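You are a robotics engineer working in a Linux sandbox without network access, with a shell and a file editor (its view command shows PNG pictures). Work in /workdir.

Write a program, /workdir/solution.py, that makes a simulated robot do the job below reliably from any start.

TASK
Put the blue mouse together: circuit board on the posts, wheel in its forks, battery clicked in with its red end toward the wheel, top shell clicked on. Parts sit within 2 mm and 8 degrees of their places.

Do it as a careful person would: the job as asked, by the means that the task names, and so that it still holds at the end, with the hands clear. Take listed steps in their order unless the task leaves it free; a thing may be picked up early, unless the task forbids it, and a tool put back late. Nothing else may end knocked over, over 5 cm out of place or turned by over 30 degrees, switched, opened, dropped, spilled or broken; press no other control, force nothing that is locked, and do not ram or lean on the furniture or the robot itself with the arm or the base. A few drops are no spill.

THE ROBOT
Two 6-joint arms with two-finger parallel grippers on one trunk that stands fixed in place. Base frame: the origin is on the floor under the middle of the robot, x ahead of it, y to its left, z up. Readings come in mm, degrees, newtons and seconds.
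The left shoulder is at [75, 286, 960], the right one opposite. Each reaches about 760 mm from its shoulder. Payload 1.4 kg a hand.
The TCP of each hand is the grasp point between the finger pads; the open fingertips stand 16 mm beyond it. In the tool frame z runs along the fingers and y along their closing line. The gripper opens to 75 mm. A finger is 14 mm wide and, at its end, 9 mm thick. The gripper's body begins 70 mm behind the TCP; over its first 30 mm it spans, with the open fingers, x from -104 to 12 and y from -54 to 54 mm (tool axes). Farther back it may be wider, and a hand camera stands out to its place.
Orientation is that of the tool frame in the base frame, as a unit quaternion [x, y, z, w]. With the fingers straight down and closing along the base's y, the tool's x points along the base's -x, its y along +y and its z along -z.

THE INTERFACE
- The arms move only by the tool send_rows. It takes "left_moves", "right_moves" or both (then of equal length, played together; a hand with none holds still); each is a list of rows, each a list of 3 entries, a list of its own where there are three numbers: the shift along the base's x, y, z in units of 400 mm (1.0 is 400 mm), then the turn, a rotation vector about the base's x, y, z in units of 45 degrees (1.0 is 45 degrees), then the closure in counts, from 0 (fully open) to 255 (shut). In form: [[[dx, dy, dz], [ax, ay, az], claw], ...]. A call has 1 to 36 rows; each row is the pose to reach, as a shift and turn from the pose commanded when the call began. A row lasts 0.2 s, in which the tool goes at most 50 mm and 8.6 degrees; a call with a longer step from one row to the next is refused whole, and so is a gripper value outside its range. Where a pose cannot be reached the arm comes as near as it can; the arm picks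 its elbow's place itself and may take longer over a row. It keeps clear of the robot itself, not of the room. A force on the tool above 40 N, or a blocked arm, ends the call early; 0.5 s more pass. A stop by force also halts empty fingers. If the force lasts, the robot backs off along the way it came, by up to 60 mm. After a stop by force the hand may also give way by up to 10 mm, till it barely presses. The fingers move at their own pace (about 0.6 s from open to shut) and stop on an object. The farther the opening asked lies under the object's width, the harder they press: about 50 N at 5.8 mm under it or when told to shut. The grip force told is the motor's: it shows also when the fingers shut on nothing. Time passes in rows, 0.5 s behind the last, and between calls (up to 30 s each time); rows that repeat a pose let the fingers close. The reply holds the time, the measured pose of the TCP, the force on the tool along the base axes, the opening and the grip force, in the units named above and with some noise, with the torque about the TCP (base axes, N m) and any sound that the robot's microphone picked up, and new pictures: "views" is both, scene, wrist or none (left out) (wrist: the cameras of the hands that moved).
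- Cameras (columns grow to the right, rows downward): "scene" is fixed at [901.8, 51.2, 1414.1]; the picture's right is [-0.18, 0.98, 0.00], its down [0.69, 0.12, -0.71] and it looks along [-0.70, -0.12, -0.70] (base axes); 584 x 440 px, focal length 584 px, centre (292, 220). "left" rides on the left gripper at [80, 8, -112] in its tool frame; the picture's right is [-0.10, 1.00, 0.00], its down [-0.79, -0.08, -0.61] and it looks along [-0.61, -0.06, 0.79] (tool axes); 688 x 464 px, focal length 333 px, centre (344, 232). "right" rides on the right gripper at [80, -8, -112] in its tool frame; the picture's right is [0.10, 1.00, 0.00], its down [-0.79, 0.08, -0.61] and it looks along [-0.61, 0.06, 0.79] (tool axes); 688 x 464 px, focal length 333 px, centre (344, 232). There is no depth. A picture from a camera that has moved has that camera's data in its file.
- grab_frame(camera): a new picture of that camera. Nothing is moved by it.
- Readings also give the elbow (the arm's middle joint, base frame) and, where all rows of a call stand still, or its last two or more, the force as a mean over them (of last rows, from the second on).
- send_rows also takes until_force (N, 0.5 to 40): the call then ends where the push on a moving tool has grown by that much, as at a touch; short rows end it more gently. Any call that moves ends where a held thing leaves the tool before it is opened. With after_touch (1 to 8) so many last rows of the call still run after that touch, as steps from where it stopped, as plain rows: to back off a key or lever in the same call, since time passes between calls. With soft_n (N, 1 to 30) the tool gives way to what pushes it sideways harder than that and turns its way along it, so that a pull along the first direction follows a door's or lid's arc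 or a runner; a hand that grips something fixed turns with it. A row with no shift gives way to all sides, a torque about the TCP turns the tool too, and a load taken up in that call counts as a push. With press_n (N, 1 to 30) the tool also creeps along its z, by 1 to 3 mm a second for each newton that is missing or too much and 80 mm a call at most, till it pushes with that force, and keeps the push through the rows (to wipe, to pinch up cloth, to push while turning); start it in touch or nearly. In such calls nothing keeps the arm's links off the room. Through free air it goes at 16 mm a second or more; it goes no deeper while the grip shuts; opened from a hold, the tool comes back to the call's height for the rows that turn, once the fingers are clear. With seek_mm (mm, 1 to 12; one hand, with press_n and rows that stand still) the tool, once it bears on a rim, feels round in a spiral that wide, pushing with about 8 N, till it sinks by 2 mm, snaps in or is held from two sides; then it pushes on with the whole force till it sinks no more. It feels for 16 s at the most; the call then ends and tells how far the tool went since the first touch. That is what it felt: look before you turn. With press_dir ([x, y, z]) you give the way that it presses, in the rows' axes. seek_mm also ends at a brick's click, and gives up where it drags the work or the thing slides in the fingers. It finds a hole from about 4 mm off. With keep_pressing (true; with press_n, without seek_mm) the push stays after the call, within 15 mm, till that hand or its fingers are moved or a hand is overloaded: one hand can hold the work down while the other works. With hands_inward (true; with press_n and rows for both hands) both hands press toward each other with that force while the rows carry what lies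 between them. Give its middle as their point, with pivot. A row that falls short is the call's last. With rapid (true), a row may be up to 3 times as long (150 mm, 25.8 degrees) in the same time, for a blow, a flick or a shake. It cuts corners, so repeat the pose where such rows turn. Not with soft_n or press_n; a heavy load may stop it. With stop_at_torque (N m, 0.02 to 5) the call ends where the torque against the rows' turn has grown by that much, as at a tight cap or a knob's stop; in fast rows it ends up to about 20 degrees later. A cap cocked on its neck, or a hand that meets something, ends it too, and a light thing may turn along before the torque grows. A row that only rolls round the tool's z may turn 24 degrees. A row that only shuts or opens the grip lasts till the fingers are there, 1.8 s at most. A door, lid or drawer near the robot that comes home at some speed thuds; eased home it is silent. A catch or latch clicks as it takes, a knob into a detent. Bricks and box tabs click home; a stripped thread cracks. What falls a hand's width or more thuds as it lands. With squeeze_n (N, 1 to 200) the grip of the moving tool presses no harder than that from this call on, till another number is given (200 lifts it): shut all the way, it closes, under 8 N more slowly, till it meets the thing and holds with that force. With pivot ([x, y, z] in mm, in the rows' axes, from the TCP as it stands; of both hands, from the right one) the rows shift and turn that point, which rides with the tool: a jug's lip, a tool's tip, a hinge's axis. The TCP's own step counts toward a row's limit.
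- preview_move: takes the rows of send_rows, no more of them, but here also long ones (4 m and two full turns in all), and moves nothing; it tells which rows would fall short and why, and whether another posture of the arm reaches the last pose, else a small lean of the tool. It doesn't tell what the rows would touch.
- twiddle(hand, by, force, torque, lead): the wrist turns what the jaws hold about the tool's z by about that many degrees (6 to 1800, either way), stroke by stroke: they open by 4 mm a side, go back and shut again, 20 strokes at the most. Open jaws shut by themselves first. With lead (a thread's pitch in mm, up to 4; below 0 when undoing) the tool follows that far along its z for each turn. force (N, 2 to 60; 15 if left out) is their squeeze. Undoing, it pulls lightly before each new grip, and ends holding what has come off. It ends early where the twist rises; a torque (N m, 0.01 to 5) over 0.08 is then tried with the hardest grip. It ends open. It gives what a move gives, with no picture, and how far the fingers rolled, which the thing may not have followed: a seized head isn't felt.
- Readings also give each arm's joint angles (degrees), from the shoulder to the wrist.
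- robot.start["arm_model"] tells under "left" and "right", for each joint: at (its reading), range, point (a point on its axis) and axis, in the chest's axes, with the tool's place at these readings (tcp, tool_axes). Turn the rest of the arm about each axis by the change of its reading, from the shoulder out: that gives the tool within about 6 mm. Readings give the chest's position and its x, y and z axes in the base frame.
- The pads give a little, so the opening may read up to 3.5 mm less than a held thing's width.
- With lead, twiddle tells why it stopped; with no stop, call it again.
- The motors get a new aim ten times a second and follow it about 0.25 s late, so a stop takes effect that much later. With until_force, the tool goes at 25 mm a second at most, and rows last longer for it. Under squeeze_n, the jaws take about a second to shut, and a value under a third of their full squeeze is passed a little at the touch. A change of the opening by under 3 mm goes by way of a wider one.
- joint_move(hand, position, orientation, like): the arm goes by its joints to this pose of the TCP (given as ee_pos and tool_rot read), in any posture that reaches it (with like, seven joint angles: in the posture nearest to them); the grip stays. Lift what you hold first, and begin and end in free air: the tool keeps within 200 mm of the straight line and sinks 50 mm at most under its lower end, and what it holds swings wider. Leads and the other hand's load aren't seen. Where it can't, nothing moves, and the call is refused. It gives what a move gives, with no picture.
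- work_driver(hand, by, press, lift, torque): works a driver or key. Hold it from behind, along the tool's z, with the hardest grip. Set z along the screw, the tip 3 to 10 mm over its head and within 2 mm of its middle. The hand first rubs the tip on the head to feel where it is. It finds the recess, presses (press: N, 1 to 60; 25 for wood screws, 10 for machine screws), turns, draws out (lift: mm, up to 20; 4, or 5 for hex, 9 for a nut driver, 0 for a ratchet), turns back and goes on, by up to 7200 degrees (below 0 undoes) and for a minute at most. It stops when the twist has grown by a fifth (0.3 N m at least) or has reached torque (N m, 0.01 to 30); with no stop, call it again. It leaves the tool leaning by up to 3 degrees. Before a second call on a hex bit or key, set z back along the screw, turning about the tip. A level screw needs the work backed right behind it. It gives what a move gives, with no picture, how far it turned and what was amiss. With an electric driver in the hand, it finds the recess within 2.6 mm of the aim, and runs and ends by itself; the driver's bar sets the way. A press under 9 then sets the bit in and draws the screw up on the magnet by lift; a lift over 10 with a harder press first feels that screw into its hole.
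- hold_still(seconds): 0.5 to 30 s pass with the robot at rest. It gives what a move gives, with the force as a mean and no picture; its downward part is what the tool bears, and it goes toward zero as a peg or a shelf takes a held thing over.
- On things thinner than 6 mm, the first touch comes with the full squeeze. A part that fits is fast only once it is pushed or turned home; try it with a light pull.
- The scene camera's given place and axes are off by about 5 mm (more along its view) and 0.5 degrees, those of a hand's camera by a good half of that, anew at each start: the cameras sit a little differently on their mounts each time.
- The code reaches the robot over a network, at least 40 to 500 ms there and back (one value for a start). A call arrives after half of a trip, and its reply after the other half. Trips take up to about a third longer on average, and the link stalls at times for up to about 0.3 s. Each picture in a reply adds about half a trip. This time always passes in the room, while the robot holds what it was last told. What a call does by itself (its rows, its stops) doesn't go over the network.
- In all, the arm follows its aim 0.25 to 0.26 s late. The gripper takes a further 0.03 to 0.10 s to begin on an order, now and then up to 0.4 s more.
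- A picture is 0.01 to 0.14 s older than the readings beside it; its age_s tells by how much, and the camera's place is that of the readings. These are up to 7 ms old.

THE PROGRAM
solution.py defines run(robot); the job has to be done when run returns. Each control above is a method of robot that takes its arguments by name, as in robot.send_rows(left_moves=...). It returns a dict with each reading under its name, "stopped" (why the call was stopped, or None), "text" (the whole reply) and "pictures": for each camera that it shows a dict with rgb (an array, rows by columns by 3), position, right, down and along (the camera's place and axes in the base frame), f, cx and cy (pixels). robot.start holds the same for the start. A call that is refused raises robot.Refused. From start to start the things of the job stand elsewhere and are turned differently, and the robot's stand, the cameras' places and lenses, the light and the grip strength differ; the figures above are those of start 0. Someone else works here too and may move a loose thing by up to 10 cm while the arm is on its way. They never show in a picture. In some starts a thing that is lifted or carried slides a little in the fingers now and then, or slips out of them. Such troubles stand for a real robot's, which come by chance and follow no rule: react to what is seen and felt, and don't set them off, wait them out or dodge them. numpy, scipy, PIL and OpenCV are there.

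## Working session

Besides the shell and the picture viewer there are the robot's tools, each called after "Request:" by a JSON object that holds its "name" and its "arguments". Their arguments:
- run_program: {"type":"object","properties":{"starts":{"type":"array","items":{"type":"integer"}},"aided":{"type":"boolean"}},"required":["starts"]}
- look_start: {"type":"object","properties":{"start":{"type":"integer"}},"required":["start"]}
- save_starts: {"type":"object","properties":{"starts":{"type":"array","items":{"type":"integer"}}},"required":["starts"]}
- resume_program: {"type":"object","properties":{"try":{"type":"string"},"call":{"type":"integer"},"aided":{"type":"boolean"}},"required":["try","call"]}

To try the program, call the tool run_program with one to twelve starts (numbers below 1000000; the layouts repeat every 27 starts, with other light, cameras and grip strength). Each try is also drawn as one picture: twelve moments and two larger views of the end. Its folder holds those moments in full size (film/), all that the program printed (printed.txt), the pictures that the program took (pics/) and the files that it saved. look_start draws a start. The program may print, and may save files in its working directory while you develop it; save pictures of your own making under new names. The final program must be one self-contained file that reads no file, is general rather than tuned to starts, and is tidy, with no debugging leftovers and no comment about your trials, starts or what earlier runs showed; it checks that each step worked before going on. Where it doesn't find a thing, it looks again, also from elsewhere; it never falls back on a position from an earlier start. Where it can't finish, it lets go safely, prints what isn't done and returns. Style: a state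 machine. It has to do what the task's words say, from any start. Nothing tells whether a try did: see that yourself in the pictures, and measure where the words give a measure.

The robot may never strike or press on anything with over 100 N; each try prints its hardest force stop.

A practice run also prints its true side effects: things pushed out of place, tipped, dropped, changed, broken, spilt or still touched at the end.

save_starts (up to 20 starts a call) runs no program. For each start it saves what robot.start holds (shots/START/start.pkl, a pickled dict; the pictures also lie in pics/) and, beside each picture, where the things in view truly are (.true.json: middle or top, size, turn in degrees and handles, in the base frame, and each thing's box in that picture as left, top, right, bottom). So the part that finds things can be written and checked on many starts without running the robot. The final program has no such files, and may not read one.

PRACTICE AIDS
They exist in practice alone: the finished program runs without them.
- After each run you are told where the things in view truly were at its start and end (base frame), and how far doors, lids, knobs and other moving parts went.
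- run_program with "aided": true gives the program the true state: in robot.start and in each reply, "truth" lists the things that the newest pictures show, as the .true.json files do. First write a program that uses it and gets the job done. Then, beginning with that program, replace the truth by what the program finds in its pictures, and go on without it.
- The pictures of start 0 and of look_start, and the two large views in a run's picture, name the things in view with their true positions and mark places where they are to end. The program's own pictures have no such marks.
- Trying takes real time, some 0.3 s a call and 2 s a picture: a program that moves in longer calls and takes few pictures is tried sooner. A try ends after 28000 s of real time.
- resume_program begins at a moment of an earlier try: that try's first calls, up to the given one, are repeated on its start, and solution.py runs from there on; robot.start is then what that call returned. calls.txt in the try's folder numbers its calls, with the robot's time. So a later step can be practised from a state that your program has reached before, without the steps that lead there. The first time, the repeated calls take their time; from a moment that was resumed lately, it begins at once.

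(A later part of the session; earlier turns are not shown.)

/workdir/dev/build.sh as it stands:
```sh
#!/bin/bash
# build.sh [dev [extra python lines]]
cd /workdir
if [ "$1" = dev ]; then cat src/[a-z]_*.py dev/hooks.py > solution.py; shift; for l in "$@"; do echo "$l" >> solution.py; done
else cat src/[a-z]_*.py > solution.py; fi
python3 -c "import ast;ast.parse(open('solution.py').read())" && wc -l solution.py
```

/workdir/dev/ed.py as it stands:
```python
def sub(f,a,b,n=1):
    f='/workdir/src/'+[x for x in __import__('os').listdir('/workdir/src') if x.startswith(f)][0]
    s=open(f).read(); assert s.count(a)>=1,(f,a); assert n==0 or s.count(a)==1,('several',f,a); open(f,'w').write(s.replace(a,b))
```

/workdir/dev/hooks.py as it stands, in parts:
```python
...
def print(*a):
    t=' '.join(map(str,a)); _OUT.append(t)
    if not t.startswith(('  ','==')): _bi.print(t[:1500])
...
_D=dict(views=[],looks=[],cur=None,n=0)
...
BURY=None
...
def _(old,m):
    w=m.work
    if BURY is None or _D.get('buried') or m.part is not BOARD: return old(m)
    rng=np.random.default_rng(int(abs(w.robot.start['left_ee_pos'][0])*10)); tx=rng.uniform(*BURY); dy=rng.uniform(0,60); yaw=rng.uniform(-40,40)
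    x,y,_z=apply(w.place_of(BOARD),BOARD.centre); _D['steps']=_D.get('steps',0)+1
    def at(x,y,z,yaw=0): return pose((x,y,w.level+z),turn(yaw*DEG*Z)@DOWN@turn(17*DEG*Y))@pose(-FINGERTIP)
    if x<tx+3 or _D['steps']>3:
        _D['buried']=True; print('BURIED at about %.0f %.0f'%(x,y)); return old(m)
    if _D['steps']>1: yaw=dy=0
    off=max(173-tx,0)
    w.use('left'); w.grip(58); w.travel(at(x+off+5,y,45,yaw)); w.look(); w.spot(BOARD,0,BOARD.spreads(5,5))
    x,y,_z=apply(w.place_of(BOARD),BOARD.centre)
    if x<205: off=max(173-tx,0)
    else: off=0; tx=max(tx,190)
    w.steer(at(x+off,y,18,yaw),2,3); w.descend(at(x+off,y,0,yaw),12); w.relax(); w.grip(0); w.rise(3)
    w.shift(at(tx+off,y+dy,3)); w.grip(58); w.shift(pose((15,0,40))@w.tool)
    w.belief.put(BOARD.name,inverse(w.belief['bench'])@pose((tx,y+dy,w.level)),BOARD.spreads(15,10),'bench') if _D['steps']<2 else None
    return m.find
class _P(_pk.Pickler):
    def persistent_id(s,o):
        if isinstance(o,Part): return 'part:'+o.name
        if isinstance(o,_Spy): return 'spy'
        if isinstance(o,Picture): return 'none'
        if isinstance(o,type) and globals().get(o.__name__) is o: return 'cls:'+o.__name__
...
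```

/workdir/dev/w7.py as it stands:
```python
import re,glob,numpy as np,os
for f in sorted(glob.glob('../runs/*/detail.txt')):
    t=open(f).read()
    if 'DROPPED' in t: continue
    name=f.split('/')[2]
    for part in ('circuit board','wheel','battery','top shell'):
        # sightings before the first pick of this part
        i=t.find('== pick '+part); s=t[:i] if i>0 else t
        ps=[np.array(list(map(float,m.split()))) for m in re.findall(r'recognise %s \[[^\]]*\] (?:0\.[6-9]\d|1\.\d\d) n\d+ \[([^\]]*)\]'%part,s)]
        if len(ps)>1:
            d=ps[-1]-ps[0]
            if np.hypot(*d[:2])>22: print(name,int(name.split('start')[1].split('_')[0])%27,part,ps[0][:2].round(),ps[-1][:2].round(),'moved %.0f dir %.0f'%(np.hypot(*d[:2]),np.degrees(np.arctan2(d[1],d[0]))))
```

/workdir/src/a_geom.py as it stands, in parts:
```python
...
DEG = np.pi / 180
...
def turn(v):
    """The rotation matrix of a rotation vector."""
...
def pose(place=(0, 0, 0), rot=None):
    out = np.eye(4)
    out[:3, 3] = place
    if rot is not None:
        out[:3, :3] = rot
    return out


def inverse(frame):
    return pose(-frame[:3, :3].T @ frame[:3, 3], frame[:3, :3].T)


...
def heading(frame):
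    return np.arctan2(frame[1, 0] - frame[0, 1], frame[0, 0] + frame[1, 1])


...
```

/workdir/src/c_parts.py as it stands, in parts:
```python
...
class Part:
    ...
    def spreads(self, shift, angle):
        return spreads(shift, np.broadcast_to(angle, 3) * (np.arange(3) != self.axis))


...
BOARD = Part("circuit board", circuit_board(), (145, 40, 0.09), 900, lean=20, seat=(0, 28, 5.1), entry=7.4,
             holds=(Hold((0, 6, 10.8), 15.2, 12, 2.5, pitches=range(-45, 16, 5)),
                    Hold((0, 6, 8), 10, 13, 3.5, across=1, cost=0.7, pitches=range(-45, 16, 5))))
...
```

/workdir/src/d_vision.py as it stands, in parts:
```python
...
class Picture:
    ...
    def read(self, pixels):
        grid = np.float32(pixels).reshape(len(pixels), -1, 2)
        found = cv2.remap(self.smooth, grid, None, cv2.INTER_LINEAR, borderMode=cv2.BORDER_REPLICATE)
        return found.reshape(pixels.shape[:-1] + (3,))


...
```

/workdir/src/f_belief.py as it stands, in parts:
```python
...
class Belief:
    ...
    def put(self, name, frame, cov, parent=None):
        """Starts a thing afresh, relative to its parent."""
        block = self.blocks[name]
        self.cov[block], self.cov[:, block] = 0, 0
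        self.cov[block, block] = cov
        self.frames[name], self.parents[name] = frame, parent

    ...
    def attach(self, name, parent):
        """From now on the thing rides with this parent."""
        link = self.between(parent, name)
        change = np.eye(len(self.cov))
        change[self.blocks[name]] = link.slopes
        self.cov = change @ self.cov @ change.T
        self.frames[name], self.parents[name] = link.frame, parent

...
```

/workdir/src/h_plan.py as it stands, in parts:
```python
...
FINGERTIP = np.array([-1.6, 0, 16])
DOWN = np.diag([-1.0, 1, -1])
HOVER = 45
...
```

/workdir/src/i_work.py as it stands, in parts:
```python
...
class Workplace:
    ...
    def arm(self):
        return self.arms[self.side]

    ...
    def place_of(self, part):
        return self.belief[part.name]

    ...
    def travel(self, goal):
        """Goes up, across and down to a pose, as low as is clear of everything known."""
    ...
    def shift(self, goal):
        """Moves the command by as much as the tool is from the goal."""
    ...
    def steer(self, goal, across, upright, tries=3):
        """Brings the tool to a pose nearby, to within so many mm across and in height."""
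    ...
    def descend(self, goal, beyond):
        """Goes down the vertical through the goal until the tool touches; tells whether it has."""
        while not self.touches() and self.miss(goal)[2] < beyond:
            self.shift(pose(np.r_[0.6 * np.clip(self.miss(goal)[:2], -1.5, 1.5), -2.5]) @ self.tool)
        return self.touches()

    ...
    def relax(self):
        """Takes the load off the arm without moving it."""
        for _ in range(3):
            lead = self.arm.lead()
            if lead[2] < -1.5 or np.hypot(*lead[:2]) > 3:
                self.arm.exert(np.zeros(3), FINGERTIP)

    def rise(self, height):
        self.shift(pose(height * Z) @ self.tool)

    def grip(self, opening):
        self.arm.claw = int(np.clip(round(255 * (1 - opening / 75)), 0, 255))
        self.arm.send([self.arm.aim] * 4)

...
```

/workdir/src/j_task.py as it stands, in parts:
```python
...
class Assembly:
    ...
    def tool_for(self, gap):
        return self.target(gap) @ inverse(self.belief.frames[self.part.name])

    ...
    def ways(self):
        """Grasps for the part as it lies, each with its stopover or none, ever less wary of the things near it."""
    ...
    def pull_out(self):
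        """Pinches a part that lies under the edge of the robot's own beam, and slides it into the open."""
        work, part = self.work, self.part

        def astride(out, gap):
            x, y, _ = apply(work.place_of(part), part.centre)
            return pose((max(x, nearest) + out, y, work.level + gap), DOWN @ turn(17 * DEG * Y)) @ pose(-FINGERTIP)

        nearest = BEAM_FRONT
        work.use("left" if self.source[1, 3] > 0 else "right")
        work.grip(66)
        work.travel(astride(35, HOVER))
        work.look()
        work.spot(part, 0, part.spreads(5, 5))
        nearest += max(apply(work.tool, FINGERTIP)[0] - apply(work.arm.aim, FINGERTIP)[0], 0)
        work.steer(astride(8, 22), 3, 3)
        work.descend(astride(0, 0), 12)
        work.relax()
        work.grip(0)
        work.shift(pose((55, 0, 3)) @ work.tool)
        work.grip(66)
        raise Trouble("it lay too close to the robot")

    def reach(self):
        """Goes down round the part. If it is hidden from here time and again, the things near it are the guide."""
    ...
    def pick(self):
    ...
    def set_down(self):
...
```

```bash
cd /workdir/dev; cat > /tmp/x.py <<'EOF'
from ed import sub
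sub('j', '''and slides it into the open."""''', '''and brings it into the open."""''')
sub('j', '''        work.shift(pose((55, 0, 3)) @ work.tool)
        work.grip(66)
''', '''        if work.arm.opening > 7:
            work.rise(15)
            work.shift(pose(60 * X) @ work.tool)
            work.descend(work.tool, 25)
            work.relax()
        work.grip(work.arm.opening + 15)
''')
s=open('hooks.py').read()
a=s.index("    rng=np.random.default_rng(int(abs(w.robot.start['left_ee_pos'][0])*10)); tx"); b=s.index("class _P(_pk")
s=s[:a]+'''    rng=np.random.default_rng(int(abs(w.robot.start['left_ee_pos'][0])*10)); tx=rng.uniform(*BURY); dy=rng.uniform(10,60); yaw=rng.uniform(-25,25)
    _D['buried']=True
    def at(x,y,z,yaw=0): return pose((x,y,w.level+z),turn(yaw*DEG*Z)@DOWN@turn(12*DEG*Y))@pose(-FINGERTIP)
    m.source=w.place_of(BOARD); m.grasp,m.stopover=next(m.ways()); m.stopover=None; m.reach(); m.pick()
    y=w.place_of(BOARD)[1,3]+dy; inhand=w.belief.frames[BOARD.name]
    best=min(((abs(heading(pose((0,0,0),turn(a*DEG*Z))@inverse(inhand)@inverse(pose(rot=DOWN)))-yaw*DEG),a) for a in range(0,360,3)))[1]
    spot=pose((200,y,w.level),turn(best*DEG*Z)); m.stopover=spot; w.travel(pose(15*X)@m.tool_for(HOVER)); m.set_down(); m.stopover=None; m.setbacks.clear()
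    w.grip(0); w.travel(at(250,y,40)); w.steer(at(245,y,14),2,2); w.steer(at(222,y,13),2,2);  w.steer(at(222,y,6),2,1.5)
    w.shift(at(tx+22,y,6)); w.shift(pose((25,0,40))@w.tool); print('BURIED at about %.0f %.0f'%(tx,y)); w.belief.attach(BOARD.name,'bench'); m.setbacks[BOARD]=1
    w.belief.put(BOARD.name,inverse(w.belief['bench'])@m.source,BOARD.spreads(5,5),'bench'); m.grasp=None
    return m.find
'''+s[b:]
open('hooks.py','w').write(s)
EOF
PYTHONPATH=. python3 /tmp/x.py; cd /workdir; dev/build.sh dev "BURY=(160,178)"; grep -n "def heading" -A4 src/a_geom.py
```

```text
2114 solution.py
78:def heading(frame):
79-    return np.arctan2(frame[1, 0] - frame[0, 1], frame[0, 0] + frame[1, 1])
80-
81-
82-def upright(frame, axis):
```

Request:
{"name": "run_program", "arguments": {"starts": [318,356,375,343]}}

```text
start 318: the program ran to its end; ended at 288 s after 186 calls; force stops 0; side effects: none; picture: runs/049_start318/film.png
truly, at the start (base frame, mm): mouse circuit board middle [265.0, 168.0, 769.0], turned -65.0 degrees; orange scroll wheel middle [421.0, 124.0, 777.0], turned -45.0 degrees; mouse battery middle [496.0, -1.0, 771.0], turned -45.0 degrees; blue top shell middle [541.0, -46.0, 778.0], turned -45.0 degrees; yellow screwdriver middle [342.0, 340.0, 766.0], turned 129.0 degrees; smartphone middle [422.0, 360.0, 764.0], turned -55.0 degrees; 8 mm case screw middle [517.0, 215.0, 772.0], turned 153.0 degrees; 6 mm case screw middle [516.0, 252.0, 767.0], turned -83.0 degrees; 6 mm case screw middle [520.0, 239.0, 767.0], turned 91.0 degrees; 6 mm case screw middle [523.0, 227.0, 767.0], turned 164.0 degrees; screw tub middle [535.0, 226.0, 787.0], turned -45.0 degrees; 6 mm case screw middle [526.0, 239.0, 768.0], turned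 -177.0 degrees; 8 mm case screw middle [537.0, 221.0, 773.0], turned 155.0 degrees; 6 mm case screw middle [532.0, 257.0, 767.0], turned 125.0 degrees; mouse bottom shell middle [445.0, 49.0, 772.0], turned -45.0 degrees; 6 mm case screw middle [541.0, 249.0, 769.0], turned 90.0 degrees
truly, at the end (base frame, mm): mouse circuit board middle [457.0, 71.0, 779.0], turned -45.0 degrees; orange scroll wheel middle [461.0, 74.0, 785.0], turned -45.0 degrees; mouse battery middle [423.0, 35.0, 774.0], turned -44.0 degrees; blue top shell middle [438.0, 51.0, 786.0], turned -45.0 degrees; green screwdriver middle [333.0, 492.0, 771.0], turned 43.0 degrees; yellow screwdriver middle [342.0, 340.0, 766.0], turned 129.0 degrees; smartphone middle [422.0, 360.0, 764.0], turned -55.0 degrees; eraser middle [424.0, 450.0, 764.0], turned -43.0 degrees; keyboard receiver middle [251.0, 583.0, 789.0], turned 138.0 degrees; monitor plug middle [313.0, 571.0, 767.0], turned 34.0 degrees; keypad phone middle [447.0, 513.0, 766.0], turned -58.0 degrees; wired mouse middle [497.0, 452.0, 779.0], turned -57.0 degrees; memory stick middle [574.0, 380.0, 823.0], turned -130.0 degrees; memory stick middle [586.0, 382.0, 820.0], turned 51.0 degrees; screw tub middle [535.0, 226.0, 787.0], turned -45.0 degrees; memory stick middle [467.0, 587.0, 762.0], turned -101.0 degrees
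truly, parts that move: bench drawer slides from 0 (shut) to 300 (open) mm: 0 at the start, 0 to 0 on the way, 0 at the end
Setback with the circuit board: it is not seen where it lay.
The mouse is put together.
END calls 186 t=288 cpu=30

start 356: the program ran to its end; ended at 307 s after 212 calls; force stops 0; side effects: none; picture: runs/049_start356/film.png
truly, at the start (base frame, mm): mouse circuit board middle [235.0, 189.0, 769.0], turned 88.0 degrees; orange scroll wheel middle [315.0, 89.0, 777.0], turned -45.0 degrees; mouse battery middle [390.0, -36.0, 771.0], turned -45.0 degrees; blue top shell middle [435.0, -81.0, 778.0], turned -45.0 degrees; 8 mm case screw middle [382.0, 193.0, 769.0], turned -135.0 degrees; 6 mm case screw middle [394.0, 171.0, 767.0], turned -145.0 degrees; 6 mm case screw middle [382.0, 212.0, 767.0], turned 114.0 degrees; 6 mm case screw middle [391.0, 202.0, 767.0], turned 163.0 degrees; 6 mm case screw middle [397.0, 187.0, 767.0], turned -123.0 degrees; 8 mm case screw middle [411.0, 180.0, 772.0], turned 153.0 degrees; 6 mm case screw middle [400.0, 181.0, 767.0], turned 129.0 degrees; 6 mm case screw middle [398.0, 198.0, 768.0], turned 48.0 degrees; 8 mm case screw middle [420.0, 175.0, 773.0], turned -108.0 degrees; 8 mm case screw middle [409.0, 169.0, 768.0], turned 166.0 degrees; 6 mm case screw middle [395.0, 212.0, 767.0], turned 51.0 degrees; 8 mm case screw middle [407.0, 153.0, 767.0], turned 60.0 degrees
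truly, at the end (base frame, mm): orange scroll wheel middle [364.0, 40.0, 785.0], turned -44.0 degrees; blue top shell middle [340.0, 16.0, 786.0], turned -45.0 degrees; smartphone middle [316.0, 325.0, 764.0], turned -55.0 degrees; yellow screwdriver middle [236.0, 304.0, 766.0], turned 129.0 degrees; green screwdriver middle [227.0, 457.0, 771.0], turned 43.0 degrees; eraser middle [318.0, 414.0, 764.0], turned -43.0 degrees; wired mouse middle [391.0, 417.0, 779.0], turned -57.0 degrees; memory stick middle [468.0, 345.0, 823.0], turned -130.0 degrees; 6 mm case screw middle [382.0, 212.0, 767.0], turned 114.0 degrees; 6 mm case screw middle [395.0, 212.0, 767.0], turned 51.0 degrees; 6 mm case screw middle [391.0, 202.0, 767.0], turned 163.0 degrees; 6 mm case screw middle [410.0, 217.0, 767.0], turned -83.0 degrees; 8 mm case screw middle [382.0, 193.0, 769.0], turned -135.0 degrees; 6 mm case screw middle [403.0, 199.0, 767.0], turned 2.0 degrees; 6 mm case screw middle [398.0, 198.0, 768.0], turned 48.0 degrees; 6 mm case screw middle [397.0, 187.0, 767.0], turned -123.0 degrees
truly, parts that move: bench drawer slides from 0 (shut) to 300 (open) mm: 0 at the start, 0 to 0 on the way, 0 at the end
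Setback with the circuit board: the arm fell short of a pose.
Setback with the circuit board: the arm fell short of a pose.
Setback with the circuit board: the arm fell short of a pose.
Setback with the circuit board: the arm fell short of a pose.
Setback with the circuit board: the arm fell short of a pose.
Setback with the circuit board: the arm fell short of a pose.
Setback with the circuit board: the arm fell short of a pose.
Setback with the circuit board: the arm fell short of a pose.
The mouse is put together.
END calls 212 t=307 cpu=20

start 375: the program ran to its end; ended at 323 s after 186 calls; force stops 0; side effects: none; picture: runs/049_start375/film.png
truly, at the start (base frame, mm): mouse circuit board middle [253.0, 133.0, 769.0], turned -29.0 degrees; orange scroll wheel middle [350.0, 53.0, 777.0], turned -45.0 degrees; mouse battery middle [425.0, -72.0, 771.0], turned -45.0 degrees; blue top shell middle [470.0, -117.0, 778.0], turned -45.0 degrees; yellow screwdriver middle [271.0, 269.0, 766.0], turned 129.0 degrees; mouse bottom shell middle [375.0, -21.0, 772.0], turned -45.0 degrees; shallow service tray middle [378.0, -25.0, 770.0], turned -45.0 degrees; screw tub middle [464.0, 156.0, 787.0], turned -45.0 degrees; smartphone middle [351.0, 289.0, 764.0], turned -55.0 degrees; 8 mm case screw middle [467.0, 150.0, 773.0], turned 155.0 degrees; green screwdriver middle [262.0, 421.0, 771.0], turned 43.0 degrees; bench drawer middle [357.0, 53.0, 661.0], slid to 0.0 (shut 0.0, open 300.0); eraser middle [354.0, 379.0, 764.0], turned -43.0 degrees; wired mouse middle [426.0, 381.0, 779.0], turned -57.0 degrees; pink box middle [559.0, 315.0, 814.0], turned -40.0 degrees; keypad phone middle [376.0, 443.0, 766.0], turned -58.0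 degrees
truly, at the end (base frame, mm): mouse circuit board middle [392.0, -3.0, 779.0], turned -45.0 degrees; orange scroll wheel middle [396.0, 2.0, 785.0], turned -45.0 degrees; mouse battery middle [357.0, -37.0, 774.0], turned -45.0 degrees; blue top shell middle [373.0, -22.0, 786.0], turned -45.0 degrees; green screwdriver middle [262.0, 421.0, 771.0], turned 43.0 degrees; yellow screwdriver middle [271.0, 269.0, 766.0], turned 129.0 degrees; smartphone middle [351.0, 289.0, 764.0], turned -55.0 degrees; keyboard receiver middle [180.0, 512.0, 789.0], turned 138.0 degrees; monitor plug middle [243.0, 500.0, 767.0], turned 34.0 degrees; cooler fan middle [118.0, 625.0, 822.0], turned to -0.0 degrees (shut 0.0, open 360.0); processor cooler middle [118.0, 625.0, 802.0], turned -42.0 degrees; screw tub middle [464.0, 156.0, 787.0], turned -45.0 degrees; pink box middle [559.0, 315.0, 814.0], turned -40.0 degrees; mouse bottom shell middle [373.0, -22.0, 772.0], turned -45.0 degrees; shallow service tray middle [378.0, -25.0, 770.0], turned -45.0 degrees
truly, parts that move: bench drawer slides from 0 (shut) to 300 (open) mm: 0 at the start, 0 to 0 on the way, 0 at the end; cooler fan turns from 0 (shut) to 360 (open) degrees: -0 at the start, -0 to -0 on the way, -0 at the end
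Setback with the circuit board: it is not seen where it lay.
The mouse is put together.
END calls 186 t=323 cpu=30

start 343: the program ran to its end; ended at 378 s after 241 calls; force stops 0; side effects: none; picture: runs/049_start343/film.png
truly, at the start (base frame, mm): mouse circuit board middle [230.0, 164.0, 776.0], turned -138.0 degrees; orange scroll wheel middle [315.0, 89.0, 777.0], turned -45.0 degrees; mouse battery middle [390.0, -36.0, 771.0], turned -45.0 degrees; blue top shell middle [435.0, -81.0, 778.0], turned -45.0 degrees; 6 mm case screw middle [397.0, 187.0, 767.0], turned -123.0 degrees; 6 mm case screw middle [382.0, 212.0, 767.0], turned 114.0 degrees; 6 mm case screw middle [391.0, 202.0, 767.0], turned 163.0 degrees; 8 mm case screw middle [411.0, 180.0, 772.0], turned 153.0 degrees; 6 mm case screw middle [400.0, 181.0, 767.0], turned 129.0 degrees; 8 mm case screw middle [409.0, 169.0, 768.0], turned 166.0 degrees; 8 mm case screw middle [420.0, 175.0, 773.0], turned -108.0 degrees; 6 mm case screw middle [406.0, 175.0, 768.0], turned -98.0 degrees; 6 mm case screw middle [398.0, 198.0, 768.0], turned 48.0 degrees; 6 mm case screw middle [409.0, 185.0, 767.0], turned -33.0 degrees; screw tub middle [428.0, 191.0, 787.0], turned -45.0 degrees; 6 mm case screw middle [395.0, 212.0, 767.0], turned 51.0 degrees
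truly, at the end (base frame, mm): orange scroll wheel middle [363.0, 41.0, 785.0], turned -47.0 degrees; blue top shell middle [339.0, 16.0, 786.0], turned -45.0 degrees; smartphone middle [316.0, 325.0, 764.0], turned -55.0 degrees; green screwdriver middle [227.0, 457.0, 771.0], turned 43.0 degrees; yellow screwdriver middle [236.0, 304.0, 766.0], turned 129.0 degrees; eraser middle [318.0, 414.0, 764.0], turned -43.0 degrees; wired mouse middle [391.0, 417.0, 779.0], turned -57.0 degrees; memory stick middle [468.0, 345.0, 823.0], turned -130.0 degrees; keypad phone middle [341.0, 478.0, 766.0], turned -58.0 degrees; memory stick middle [480.0, 346.0, 820.0], turned 51.0 degrees; memory stick middle [483.0, 361.0, 817.0], turned -124.0 degrees; monitor plug middle [207.0, 535.0, 767.0], turned 34.0 degrees; memory stick middle [489.0, 369.0, 814.0], turned -124.0 degrees; memory stick middle [498.0, 317.0, 827.0], turned 52.0 degrees; memory stick middle [497.0, 377.0, 812.0], turned -124.0 degrees; keyboard receiver middle [145.0, 548.0, 789.0], turned 138.0 degrees
truly, parts that move: bench drawer slides from 0 (shut) to 300 (open) mm: 0 at the start, 0 to 0 on the way, 0 at the end
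BURIED at about 161 197
Setback with the circuit board: it lay too close to the robot.
The mouse is put together.
END calls 241 t=378 cpu=23
```

```bash
cd /workdir; for s in 318 375 343; do echo "--- $s"; grep -E "^== (pull|reach circ)|recognise circ|Setback|BURIED|grip #[0-9]* 0.0" runs/049_start$s/detail.txt | sed 's/  */ /g' | cut -c1-130 | head -14; done; cd dev; python3 w7.py | awk '/^04[5-9]/ && /circuit/' | head -0
```

```text
--- 318
 recognise circuit board [262.3 171.1 773.2] 1.08 n338 [269.6 168.8 760. ] 0.4s
== reach circuit board #7 t=14 cpu=4 ('left', (0, 6, 10.8), 0, False, -1, 0, 0, '')
Setback with the circuit board: it is not seen where it lay.
 recognise circuit board [294.7 210.4 773.2] 1.04 n334 [302. 208.9 762.2] 0.3s
== reach circuit board #13 t=25 cpu=6 ('left', (0, 6, 10.8), 0, False, -1, 0, 0, '')
 grip #25 0.0 -> 14.1 58.0 F [-0.8 0.6 0. ]
 grip #65 0.0 -> 5.5 58.0 F [ 0.7 -0.3 0.2]
 grip #109 0.0 -> 12.5 58.0 F [-3.2 2.8 -0. ]
 grip #150 0.0 -> 56.6 58.0 F [1.4 0.5 0.7]
--- 375
 recognise circuit board [243.6 137.9 773.2] 0.71 n350 [249.3 135.5 754. ] 0.4s
== reach circuit board #7 t=16 cpu=6 ('left', (0, 6, 10.8), 0, False, -1, 0, 0, '')
Setback with the circuit board: it is not seen where it lay.
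 recognise circuit board [239.2 212. 773.2] 0.91 n232 [238.2 220.2 755.9] 0.2s
== reach circuit board #13 t=32 cpu=8 ('left', (0, 6, 10.8), 0, False, -1, 0, 0, '')
 grip #23 0.0 -> 14.1 52.3 F [-0.5 -0.2 2.5]
 grip #59 0.0 -> 5.7 52.3 F [ 0.2 -0.4 -0.2]
 grip #101 0.0 -> 13.0 51.9 F [0.3 0.2 1.1]
 grip #147 0.0 -> 56.5 51.9 F [-1.7 -0.9 0.1]
--- 343
 recognise circuit board [223.2 163.2 773.2] 0.89 n332 [226.5 159.9 765.5] 0.3s
== reach circuit board #7 t=14 cpu=5 ('left', (0, 6, 10.8), 0, False, -1, 10, -8, '')
 grip #16 0.0 -> 14.3 56.4 F [0.2 0.3 2. ]
 grip #35 0.0 -> 0.0 42.6 F [ 0.4 -0.2 -1. ]
BURIED at about 161 197
 recognise circuit board [168.4 195.6 773.2] 0.95 n280 [165.7 198.8 759.6] 0.3s
== pull_out circuit board #42 t=69 cpu=7
 grip #61 0.0 -> 33.7 57.2 F [-0.1 -0.1 1. ]
Setback with the circuit board: it lay too close to the robot.
 recognise circuit board [218.5 231.1 773.2] 0.80 n248 [227.2 235.7 774.2] 0.3s
 recognise circuit board [221.9 197.3 773.2] 1.04 n355 [228.6 195.8 759.6] 0.4s
== reach circuit board #78 t=135 cpu=9 ('left', (0, 6, 10.8), 0, False, -1, 0, 0, '')
 grip #88 0.0 -> 14.3 56.8 F [ 0.4 -0.7 0.8]
 grip #128 0.0 -> 5.6 57.1 F [-0.6 0.2 0.6]
```

```bash
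cd /workdir; ls; ls dev dev/keep; cat dev/build.sh; wc -l src/*
```

```text
dev
pics
runs
shots
solution.py
src
start0
view
dev:
b0.txt
b1.txt
base.pkl
battery.pkl
bench.py
bench2.py
bench3.py
bias.py
bias2.py
board.pkl
board2.pkl
build.sh
bviews.pkl
calib.py
ed.py
ex1.py
ex2.py
ex3.py
ex4.py
ex5.py
ex6.py
ex7.py
ex8.py
ex9.py
explib.py
feat.pk
feat.py
feat2.py
finger.pkl
fit_all.py
fit_base.py
fit_finger.py
fits.pk
fric.py
hooks.py
keep
kfit.py
kfit2.py
kin.py
known.py
lib.py
log.sh
mkref.py
mkset.py
p_log.py
p_shade.py
part.sh
plot.py
prof.py
ref004.pkl
ref005.pkl
ref006.pkl
ref007.pkl
replay.py
shapes.py
show.py
sum.sh
t1.py
t10.py
t11.py
t12.py
t13.py
t2.py
t3.py
t4.py
t5.py
t6.py
t7.py
t8.py
t9.py
tools.py
top.pkl
tubfit.py
u1.pk
u1.py
u10.py
u2.py
u3.py
u4.py
u5.py
u6.py
u7.py
u8.py
u9.py
v1.py
v2.py
v3.py
var_B.py
var_C.py
var_D.py
w1.py
w10.py
w11.py
w12.py
w2.py
w3.py
w4.py
w5.py
w6.py
w7.py
w8.py
w9.py
wheel.pkl
wild.txt

dev/keep:
solution_028.py
solution_033.py
solution_036.py
solution_041.py
src_028
src_033
src_036
src_041
#!/bin/bash
# build.sh [dev [extra python lines]]
cd /workdir
if [ "$1" = dev ]; then cat src/[a-z]_*.py dev/hooks.py > solution.py; shift; for l in "$@"; do echo "$l" >> solution.py; done
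else cat src/[a-z]_*.py > solution.py; fi
python3 -c "import ast;ast.parse(open('solution.py').read())" && wc -l solution.py
   87 src/a_geom.py
  115 src/b_mesh.py
  198 src/c_parts.py
  246 src/d_vision.py
  129 src/e_arm.py
  133 src/f_belief.py
  133 src/g_sight.py
  150 src/h_plan.py
  317 src/i_work.py
  449 src/j_task.py
 1957 total
```

```bash
cd /workdir; cat src/j_task*
```

```text
# ---------------------------------------------------------------- the job

AHEAD = np.array([410, 50, BENCH_HEIGHT])
NEAR, FAR = 85, 170                                     # from the fingertips to what is looked at
BASE_SLACKS = BASE.spreads((4, 4, 0), (0, 0, 4)), BASE.spreads(5, (2, 2, 4))
PATIENCE = 16                                           # setbacks for each part
NUDGES = ((0, 0), (0, 0), (0, -0.8), (-0.8, 0), (0.8, 0), (0, 0.8))         # from the seat, for each try with a grasp
ON_POSTS = 6.5                                          # the board's height over its seat when it meets the posts' tips
PRESSING = (5, 7, 9, 12, 15, 19, 23, 28)                # N


class Assembly:
    """The state machine. Each state is a method that returns the next one."""

    def __init__(self, robot):
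        self.work = Workplace(robot)
        self.belief = self.work.belief
        self.part = BASE
        self.grasp = self.source = self.stopover = None
        self.failed, self.missed, self.tries = [], [], 0        # what has failed at the seat, and at the source
        self.correction = np.zeros(3)                           # to the seat, from what was felt with this grasp
        self.setbacks = collections.Counter()

    def run(self):
        state = self.survey
        while state:
            try:
                state = state()
            except (Trouble, self.work.robot.Refused, np.linalg.LinAlgError) as trouble:
                print(f"Setback with the {self.part.name}: {trouble}.")
                self.setbacks[self.part] += 1
                excess = self.setbacks[self.part] - PATIENCE
                state = self.recover if excess <= 0 else self.give_up if excess <= 3 else None
        missing = [part.name for part in ORDER if part not in self.work.seated]
        print("Not done: " + ", ".join(missing) + "." if missing else "The mouse is put together.")

    # ---- finding things

    @property
    def home(self):
        return self.work.place_of(BASE)[:3, 3] if BASE.name in self.belief.frames else AHEAD

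    def leads(self, part):
        """Places where the part may be: where it was, what the scene camera shows, then a sweep of the bench."""
        work, near = self.work, self.home
        sweep = [near + (*offset, 0) for offset in ((0, 0), (-60, 170), (0, -170), (-150, 0), (110, 0))]
        if part.name in self.belief.frames:
            near = np.r_[apply(work.place_of(part), part.patch)[:2], work.level + part.rest + part.patch[2]]
            sweep.insert(0, np.r_[max(near[0] - 70, BEAM_FRONT + 25), near[1:]])
            yield near
        else:
            work.look_over()
            yield from work.patches(part, near, 150)[:2]
        work.look_over(afresh=True)
        yield from work.patches(part, near, 150)[:3]
        for place in sweep:
            if work.peer(place, FAR):
                yield from work.patches(part, near, 150)[:2]

    def examine(self, part, lead, distance, least=SURE - 0.05):
        """Looks for the part at a place; after a setback it does so from another side."""
        work = self.work
        work.known.discard(part)
        if not work.peer(lead, distance, SPINS[self.setbacks[self.part] % len(SPINS)]):
            return False
        places = [place for place in work.patches(part, lead, 60) if np.linalg.norm(place - lead) < 130]
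        return work.identify(part, [*places[:2], lead], least)

    def search(self, part):
        """Follows the leads. Away from the mouse tall things may stand, so there the hand first stays high."""
        work, tried = self.work, []
        for lead in self.leads(part):
            away = np.linalg.norm(lead - self.home)
            if away > 380 or any(np.linalg.norm(lead - place) < 30 for place in tried):
                continue
            tried.append(lead)
            if away > 235 or BASE.name not in self.belief.frames:
                if not self.examine(part, lead, FAR, PLAUSIBLE):
                    continue
                lead = apply(work.place_of(part), part.patch)
            if self.examine(part, lead, NEAR):
                work.take_bearings()
                work.notice([other for other in ORDER if other not in (part, work.held, *work.seated)])
                return
        work.fallen |= {part} - {BASE}
        raise Trouble(f"the {part.name} was not found")

    def offset(self, part):
        """How far the part is from its seat: across and above in mm, and turned in degrees."""
        frame = self.belief.between(BASE.name, part.name).frame
        step = difference(pose(part.seat), frame if part.axis is None else upright(frame, part.axis))
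        return np.array([np.hypot(*step[:2]), step[2], np.linalg.norm(step[3:]) / DEG])

    def sits(self, part, allowance=1.0):
        """Whether the newest picture shows the part in its seat."""
        seen = self.work.spot(part, part.spreads(0.3, 0.5), part.spreads(4, 8))
        return seen and (self.offset(part) < allowance * np.array([2, 2, 7])).all()

    # ---- the held part

    def target(self, gap=0.0):
        """Where the part is to go, or so far above that."""
        if self.stopover is not None:
            return pose(gap * Z) @ self.stopover
        return self.work.place_of(BASE) @ pose(self.correction + self.part.seat + (*NUDGES[self.tries], gap))

    def tool_for(self, gap):
        return self.target(gap) @ inverse(self.belief.frames[self.part.name])

    @property
    def gap(self):
        """How high the held part is over its target."""
        return -self.work.miss(self.tool_for(0))[2]

    def has_part(self, wider=2.5):
        return -6 < self.work.arm.opening - self.grasp.hold.width < wider

    def glance(self):
        """Takes a picture to follow the part in the fingers; tells whether it was seen there."""
        work, part = self.work, self.part
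        if not self.has_part():
            raise Trouble("it has slipped out of the fingers")
        work.look()
        return work.spot(part, part.spreads((0.2, 0.2, 0.2), 0.3), part.spreads(4, (12, 12, 3)))

    def let_go(self, parent):
        work, part = self.work, self.part
        self.belief.attach(part.name, parent)
        self.belief.loosen(part.name, part.spreads(1.5, 3))
        work.held = None
        work.grip(self.grasp.opening)

    def find_stopover(self, firsts):
        """The easiest way to lay the part down with one of these grasps so that it can go on to its seat."""
        work, part = self.work, self.part
        planner = Planner(self.belief, part, self.failed)
        seconds = planner.shortlist(work.place_of(BASE) @ pose(part.seat), work.boxes(part, BASE, *work.seated), True)
        spots, boxes = work.free_spots(part), work.boxes(part)
        ways = [planner.detour(firsts, seconds, spots, boxes)]
        if part is WHEEL and ways[0][0] > 10:                   # it may first be moved to where it can be stood up
            seconds = [(6, grasp) for grasp in planner.grasps if grasp.hold is TREAD]
            ways.append(planner.detour(firsts, seconds, spots, boxes, (-TOPPLED, TOPPLED)))
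        return min(ways, key=lambda way: way[0])

    def ways(self):
        """Grasps for the part as it lies, each with its stopover or none, ever less wary of the things near it."""
        work, part = self.work, self.part
        planner = Planner(self.belief, part, self.failed + self.missed)
        seat, around_seat = work.place_of(BASE) @ pose(part.seat), work.boxes(part, BASE, *work.seated)
        tight = [(frame, low + 5, high - 5) for frame, low, high in work.boxes(part)]
        for around in (work.boxes(part), tight, around_seat, work.boxes(BASE, *ORDER)):
            (cost, grasp), stopover = planner.direct(self.source, around, seat, around_seat), None
            if cost > 7 + 2 * len(self.failed):
                longer, *detour = self.find_stopover(planner.shortlist(self.source, around, False))
                if longer + 5 < cost:
                    grasp, stopover = detour
            if grasp:
                yield grasp, stopover
                if grasp.hold not in self.missed:
                    return

    # ---- the states

    def survey(self):
        work = self.work
        self.search(BASE)
        work.look_over()
        work.spot(BASE, expected=False)
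        return self.choose if TUB in work.known else self.find_tub

    def find_tub(self):
        """Finds the tall thing beside the mouse, to keep clear of it: in the scene picture, else from the hand."""
        work, home = self.work, self.home

        def places():
            return [place for place in work.patches(TUB, home, 400) if 130 < np.linalg.norm(place - home) < 300][:4]

        if not work.identify(TUB, places(), least=0.5) and work.peer(home, FAR):
            for lead in places()[:2]:
                if work.peer(lead, FAR) and work.identify(TUB, [*places()[:1], lead]):
                    break
        if clearance(apply(work.place_of(BASE), BASE.corners), work.boxes(BASE, *ORDER)) < 20:
            work.known.discard(TUB)
        return self.choose

    def choose(self):
        part = next((part for part in ORDER if part not in self.work.seated), None)
        if part is None or self.setbacks[part] > PATIENCE:
            return self.finish
        if part is not self.part:
            self.part, self.failed = part, []
        return self.find

    def find(self):
        self.grasp = None
        self.search(self.part)
        return self.inspect if (self.offset(self.part) < (2, 2, 7)).all() and not self.part.clicks else self.plan

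    def plan(self):
        work, part = self.work, self.part
        if self.source is None or np.linalg.norm((work.place_of(part) - self.source)[:3, 3]) > 8:
            self.missed = []
        self.source, self.tries, self.correction = work.place_of(part), 0, np.zeros(3)
        if part is not TOP and self.source[0, 3] < BEAM_FRONT + 25 + 10 * min(self.setbacks[part], 3):
            return self.pull_out
        self.grasp, self.stopover = min(self.ways(), key=lambda way: self.missed.count(way[0].hold),
                                        default=(None, None))
        if not self.grasp:
            raise Trouble("there is no way to grasp it")
        self.missed.append(self.grasp.kind)
        return self.reach

    def pull_out(self):
        """Pinches a part that lies under the edge of the robot's own beam, and brings it into the open."""
        work, part = self.work, self.part

        def astride(out, gap):
            x, y, _ = apply(work.place_of(part), part.centre)
            return pose((max(x, nearest) + out, y, work.level + gap), DOWN @ turn(17 * DEG * Y)) @ pose(-FINGERTIP)

        nearest = BEAM_FRONT
        work.use("left" if self.source[1, 3] > 0 else "right")
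        work.grip(66)
        work.travel(astride(35, HOVER))
        work.look()
        work.spot(part, 0, part.spreads(5, 5))
        nearest += max(apply(work.tool, FINGERTIP)[0] - apply(work.arm.aim, FINGERTIP)[0], 0)
        work.steer(astride(8, 22), 3, 3)
        work.descend(astride(0, 0), 12)
        work.relax()
        work.grip(0)
        if work.arm.opening > 7:
            work.rise(15)
            work.shift(pose(60 * X) @ work.tool)
            work.descend(work.tool, 25)
            work.relax()
        work.grip(work.arm.opening + 15)
        raise Trouble("it lay too close to the robot")

    def reach(self):
        """Goes down round the part. If it is hidden from here time and again, the things near it are the guide."""
        work, part, grasp = self.work, self.part, self.grasp
        again = self.missed.count(grasp.kind) > 1

        def over(gap):
            return pose(gap * Z) @ work.place_of(part) @ grasp.tool()

        work.use(grasp.side)
        work.grip(grasp.opening)
        doubt = self.belief.doubt(self.belief.between(work.side, part.name))
        high = HOVER + min(1.5 * np.sqrt(doubt[2, 2]), 25)
        work.travel(over(high))
        for gap, across, upright in ((high, 8, 10), (20, 1.5, 3), (0, 1, 1.5)):
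            work.steer(over(gap), across, upright)
            work.look()
            if gap == high or again:
                work.take_bearings()
            if not work.spot(part, 0, part.spreads(5, 5)) and not again and (gap == high or not grasp.hold.spare):
                raise Trouble("it is not seen where it lay")
        work.steer(over(0), 1.2, 1.5)
        blocked = work.descend(over(0), -grasp.hold.give) and -work.miss(over(0))[2] > grasp.hold.give
        if work.touches():
            work.relax()
        if blocked and part is not TOP:
            self.missed.append(grasp.hold)
            work.fallen.add(part)
            raise Trouble("something is in the fingers' way")
        return self.make_room if blocked else self.pick

    def make_room(self):
        """Slides the top shell toward the bottom one, with the fingertips above the rim that it lies against."""
        work = self.work
        work.grip(self.grasp.opening)
        above = pose(12 * Z) @ work.place_of(TOP) @ self.grasp.tool()
        inward = above[:3, 1] * np.sign(above[:3, 1] @ (self.home - above[:3, 3]))
        for push in (0, 16, 12):
            work.steer(pose(push * inward) @ above, 2, 1.5)
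        raise Trouble("there was no room for a finger beside it")

    def pick(self):
        work, part, hold = self.work, self.part, self.grasp.hold
        work.grip(0)
        for _ in range(2):
            if work.arm.opening > hold.width + 0.4:             # a rim or the part's stand has been caught as well
                if part is TOP:
                    return self.make_room
                work.grip(self.grasp.opening)
                work.steer(pose(2.2 * Z) @ work.tool, 1.2, 0.8, 4)
                work.grip(0)
        if not self.has_part(0.5):
            work.fallen.add(part)
            raise Trouble("the fingers have not closed on it")
        work.held = part
        self.belief.attach(part.name, work.side)
        frame, across = self.belief.frames[part.name], hold.across
        normal = frame[:3, across] * np.sign(frame[1, across])
        frame = pose(FINGERTIP, turn(np.cross(normal, Y))) @ pose(-FINGERTIP) @ frame
        frame[1, 3] -= apply(frame, hold.point)[1]
        square = np.arange(3) == across
        self.belief.put(part.name, frame, part.spreads(np.where(square, 0.4, 1.5), np.where(square, 4, 1.5)), work.side)
        work.rise(35)
        if not self.glance() and self.stopover is None:
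            self.tries = len(NUDGES) - 1
            raise Trouble("it is not seen in the fingers")
        return self.carry

    def carry(self):
        """Brings the part over its target. The top shell hides that, so the hand first stops beside it."""
        work, part = self.work, self.part
        if self.stopover is not None:
            work.travel(self.tool_for(HOVER))
            return self.set_down
        stop = self.tool_for(HOVER)
        if part is TOP:
            beside = [pose(side * work.place_of(BASE)[:3, 0] + 8 * Z) @ stop for side in (-75, 75)]
            stop = min(beside, key=lambda goal: strain(work.arm, self.belief.joints_for(work.side, goal))
                       + np.linalg.norm(work.miss(goal)) / 50)
        work.travel(stop)
        self.glance()
        if not work.spot(BASE, 0, *BASE_SLACKS):
            self.search(BASE)
            raise Trouble("the bottom shell was not where it had been")
        if part is TOP:
            work.travel(self.tool_for(HOVER))
        return self.align

    def align(self):
        work, part = self.work, self.part
        slip = difference(inverse(self.belief.frames[part.name]), self.grasp.tool(held=True))
        if np.linalg.norm(slip[3:]) > 22 * DEG:
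            self.tries = len(NUDGES) - 1
            raise Trouble("it has turned in the fingers")
        for gap, across in ((part.entry + 17, 1.5), (part.entry + 6, 0.7)):
            work.steer(self.tool_for(gap), across, 2.5, 4)
            self.glance()
            if part is TOP:
                work.spot(BASE)
            elif not work.spot(BASE, 0, *BASE_SLACKS):
                raise Trouble("the bottom shell is not seen")
        work.steer(self.tool_for(gap), 0.5, 3, 4)
        return self.insert

    def insert(self):
        work, part = self.work, self.part
        work.arm.snapped = False
        if not work.descend(self.tool_for(0), 6):
            raise Trouble("it has not met its seat")
        at_touch = self.gap
        for force in PRESSING:
            seated = work.arm.snapped and force > 7 if part.clicks else self.gap < 0.5
            if seated or force > 9 and (self.gap > 7 or not part.clicks):
                break
            work.push(force)
        work.relax()
        gap = min(self.gap, at_touch + 1)
        if not self.has_part():
            raise Trouble("it has slipped out of the fingers")
        if work.arm.snapped if part.clicks else gap < 2.2:
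            return self.release
        if part is BOARD and abs(at_touch - ON_POSTS) < 2.5:    # the touch tells how far its distance was misjudged
            sightline = self.belief.between(BASE.name, work.camera).frame[:3, 3] - part.seat
            self.correction += (at_touch - ON_POSTS) * sightline / sightline[2]
        raise Trouble(f"it has stopped {gap:.0f} mm above its seat")

    def release(self):
        work, part = self.work, self.part
        self.let_go(BASE.name)
        if part.clicks:
            work.seated += (part,)
        work.rise(25)
        work.arm.claw = 0
        work.rise(20)
        return self.choose if part is TOP else self.inspect

    def inspect(self):
        """Checks the part, and those put in before it, from where the hand is and if need be from elsewhere."""
        work, part = self.work, self.part
        doubtful = [other for other in {part, *work.seated} if not other.clicks]
        for spin in (None, 0, 60):
            if spin is None:
                work.look()
            else:
                work.peer(self.home, 70, spin)
            if not work.spot(BASE, BASE.spreads((0.7, 0.7, 0.3), (0, 0, 0.7)), *BASE_SLACKS):
                self.search(BASE)
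            doubtful = [other for other in doubtful if not self.sits(other, 1 if other is part else 1.7)]
            if not doubtful:
                break
        work.seated = tuple(other for other in ORDER if other in {part, *work.seated} and other not in doubtful)
        work.fallen.update(doubtful)
        if doubtful:
            raise Trouble("not seated: " + ", ".join(other.name for other in doubtful))
        self.belief.attach(part.name, BASE.name)
        return self.choose

    def set_down(self):
        work = self.work
        self.glance()
        work.steer(self.tool_for(12), 2, 3)
        work.descend(self.tool_for(0), 15)
        work.relax()
        self.let_go("bench")
        work.rise(35)
        self.setbacks[self.part] += 1
        return self.choose

    def recover(self):
        """Backs off. A part that is still held is tried again, or laid down to be grasped anew."""
        work, part = self.work, self.part
        work.relax()
        if work.held and not self.has_part():
            work.fallen.add(part)
            self.let_go("bench")
        elif self.grasp and not work.held:
            work.grip(self.grasp.opening)
        height = apply(work.tool, work.outline())[:, 2].min() - work.level
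        if height < 35:
            work.rise(45 - height)
        if not work.held:
            return self.choose if BASE in work.known else self.survey
        self.tries += 1
        if self.tries >= len(NUDGES):
            self.tries = 0
            self.failed.append(self.grasp.kind)
            stopover = self.find_stopover([(0, self.grasp)])[2] if self.stopover is None else None
            self.stopover = self.source if stopover is None else stopover
        return self.carry

    def give_up(self):
        """Lays down what is held: where it came from or, failing that, right where the hand is."""
        work = self.work
        work.relax()
        if work.held:
            if self.setbacks[self.part] == PATIENCE + 1:
                self.stopover = self.source
                work.travel(self.tool_for(HOVER))
            work.descend(work.tool, work.tool[2, 3] - work.level)
            work.relax()
            self.let_go("bench")
            work.rise(35)
        return self.finish

    def finish(self):
        self.work.use(self.work.side)
        self.work.park()


def run(robot):
    Assembly(robot).run()
```

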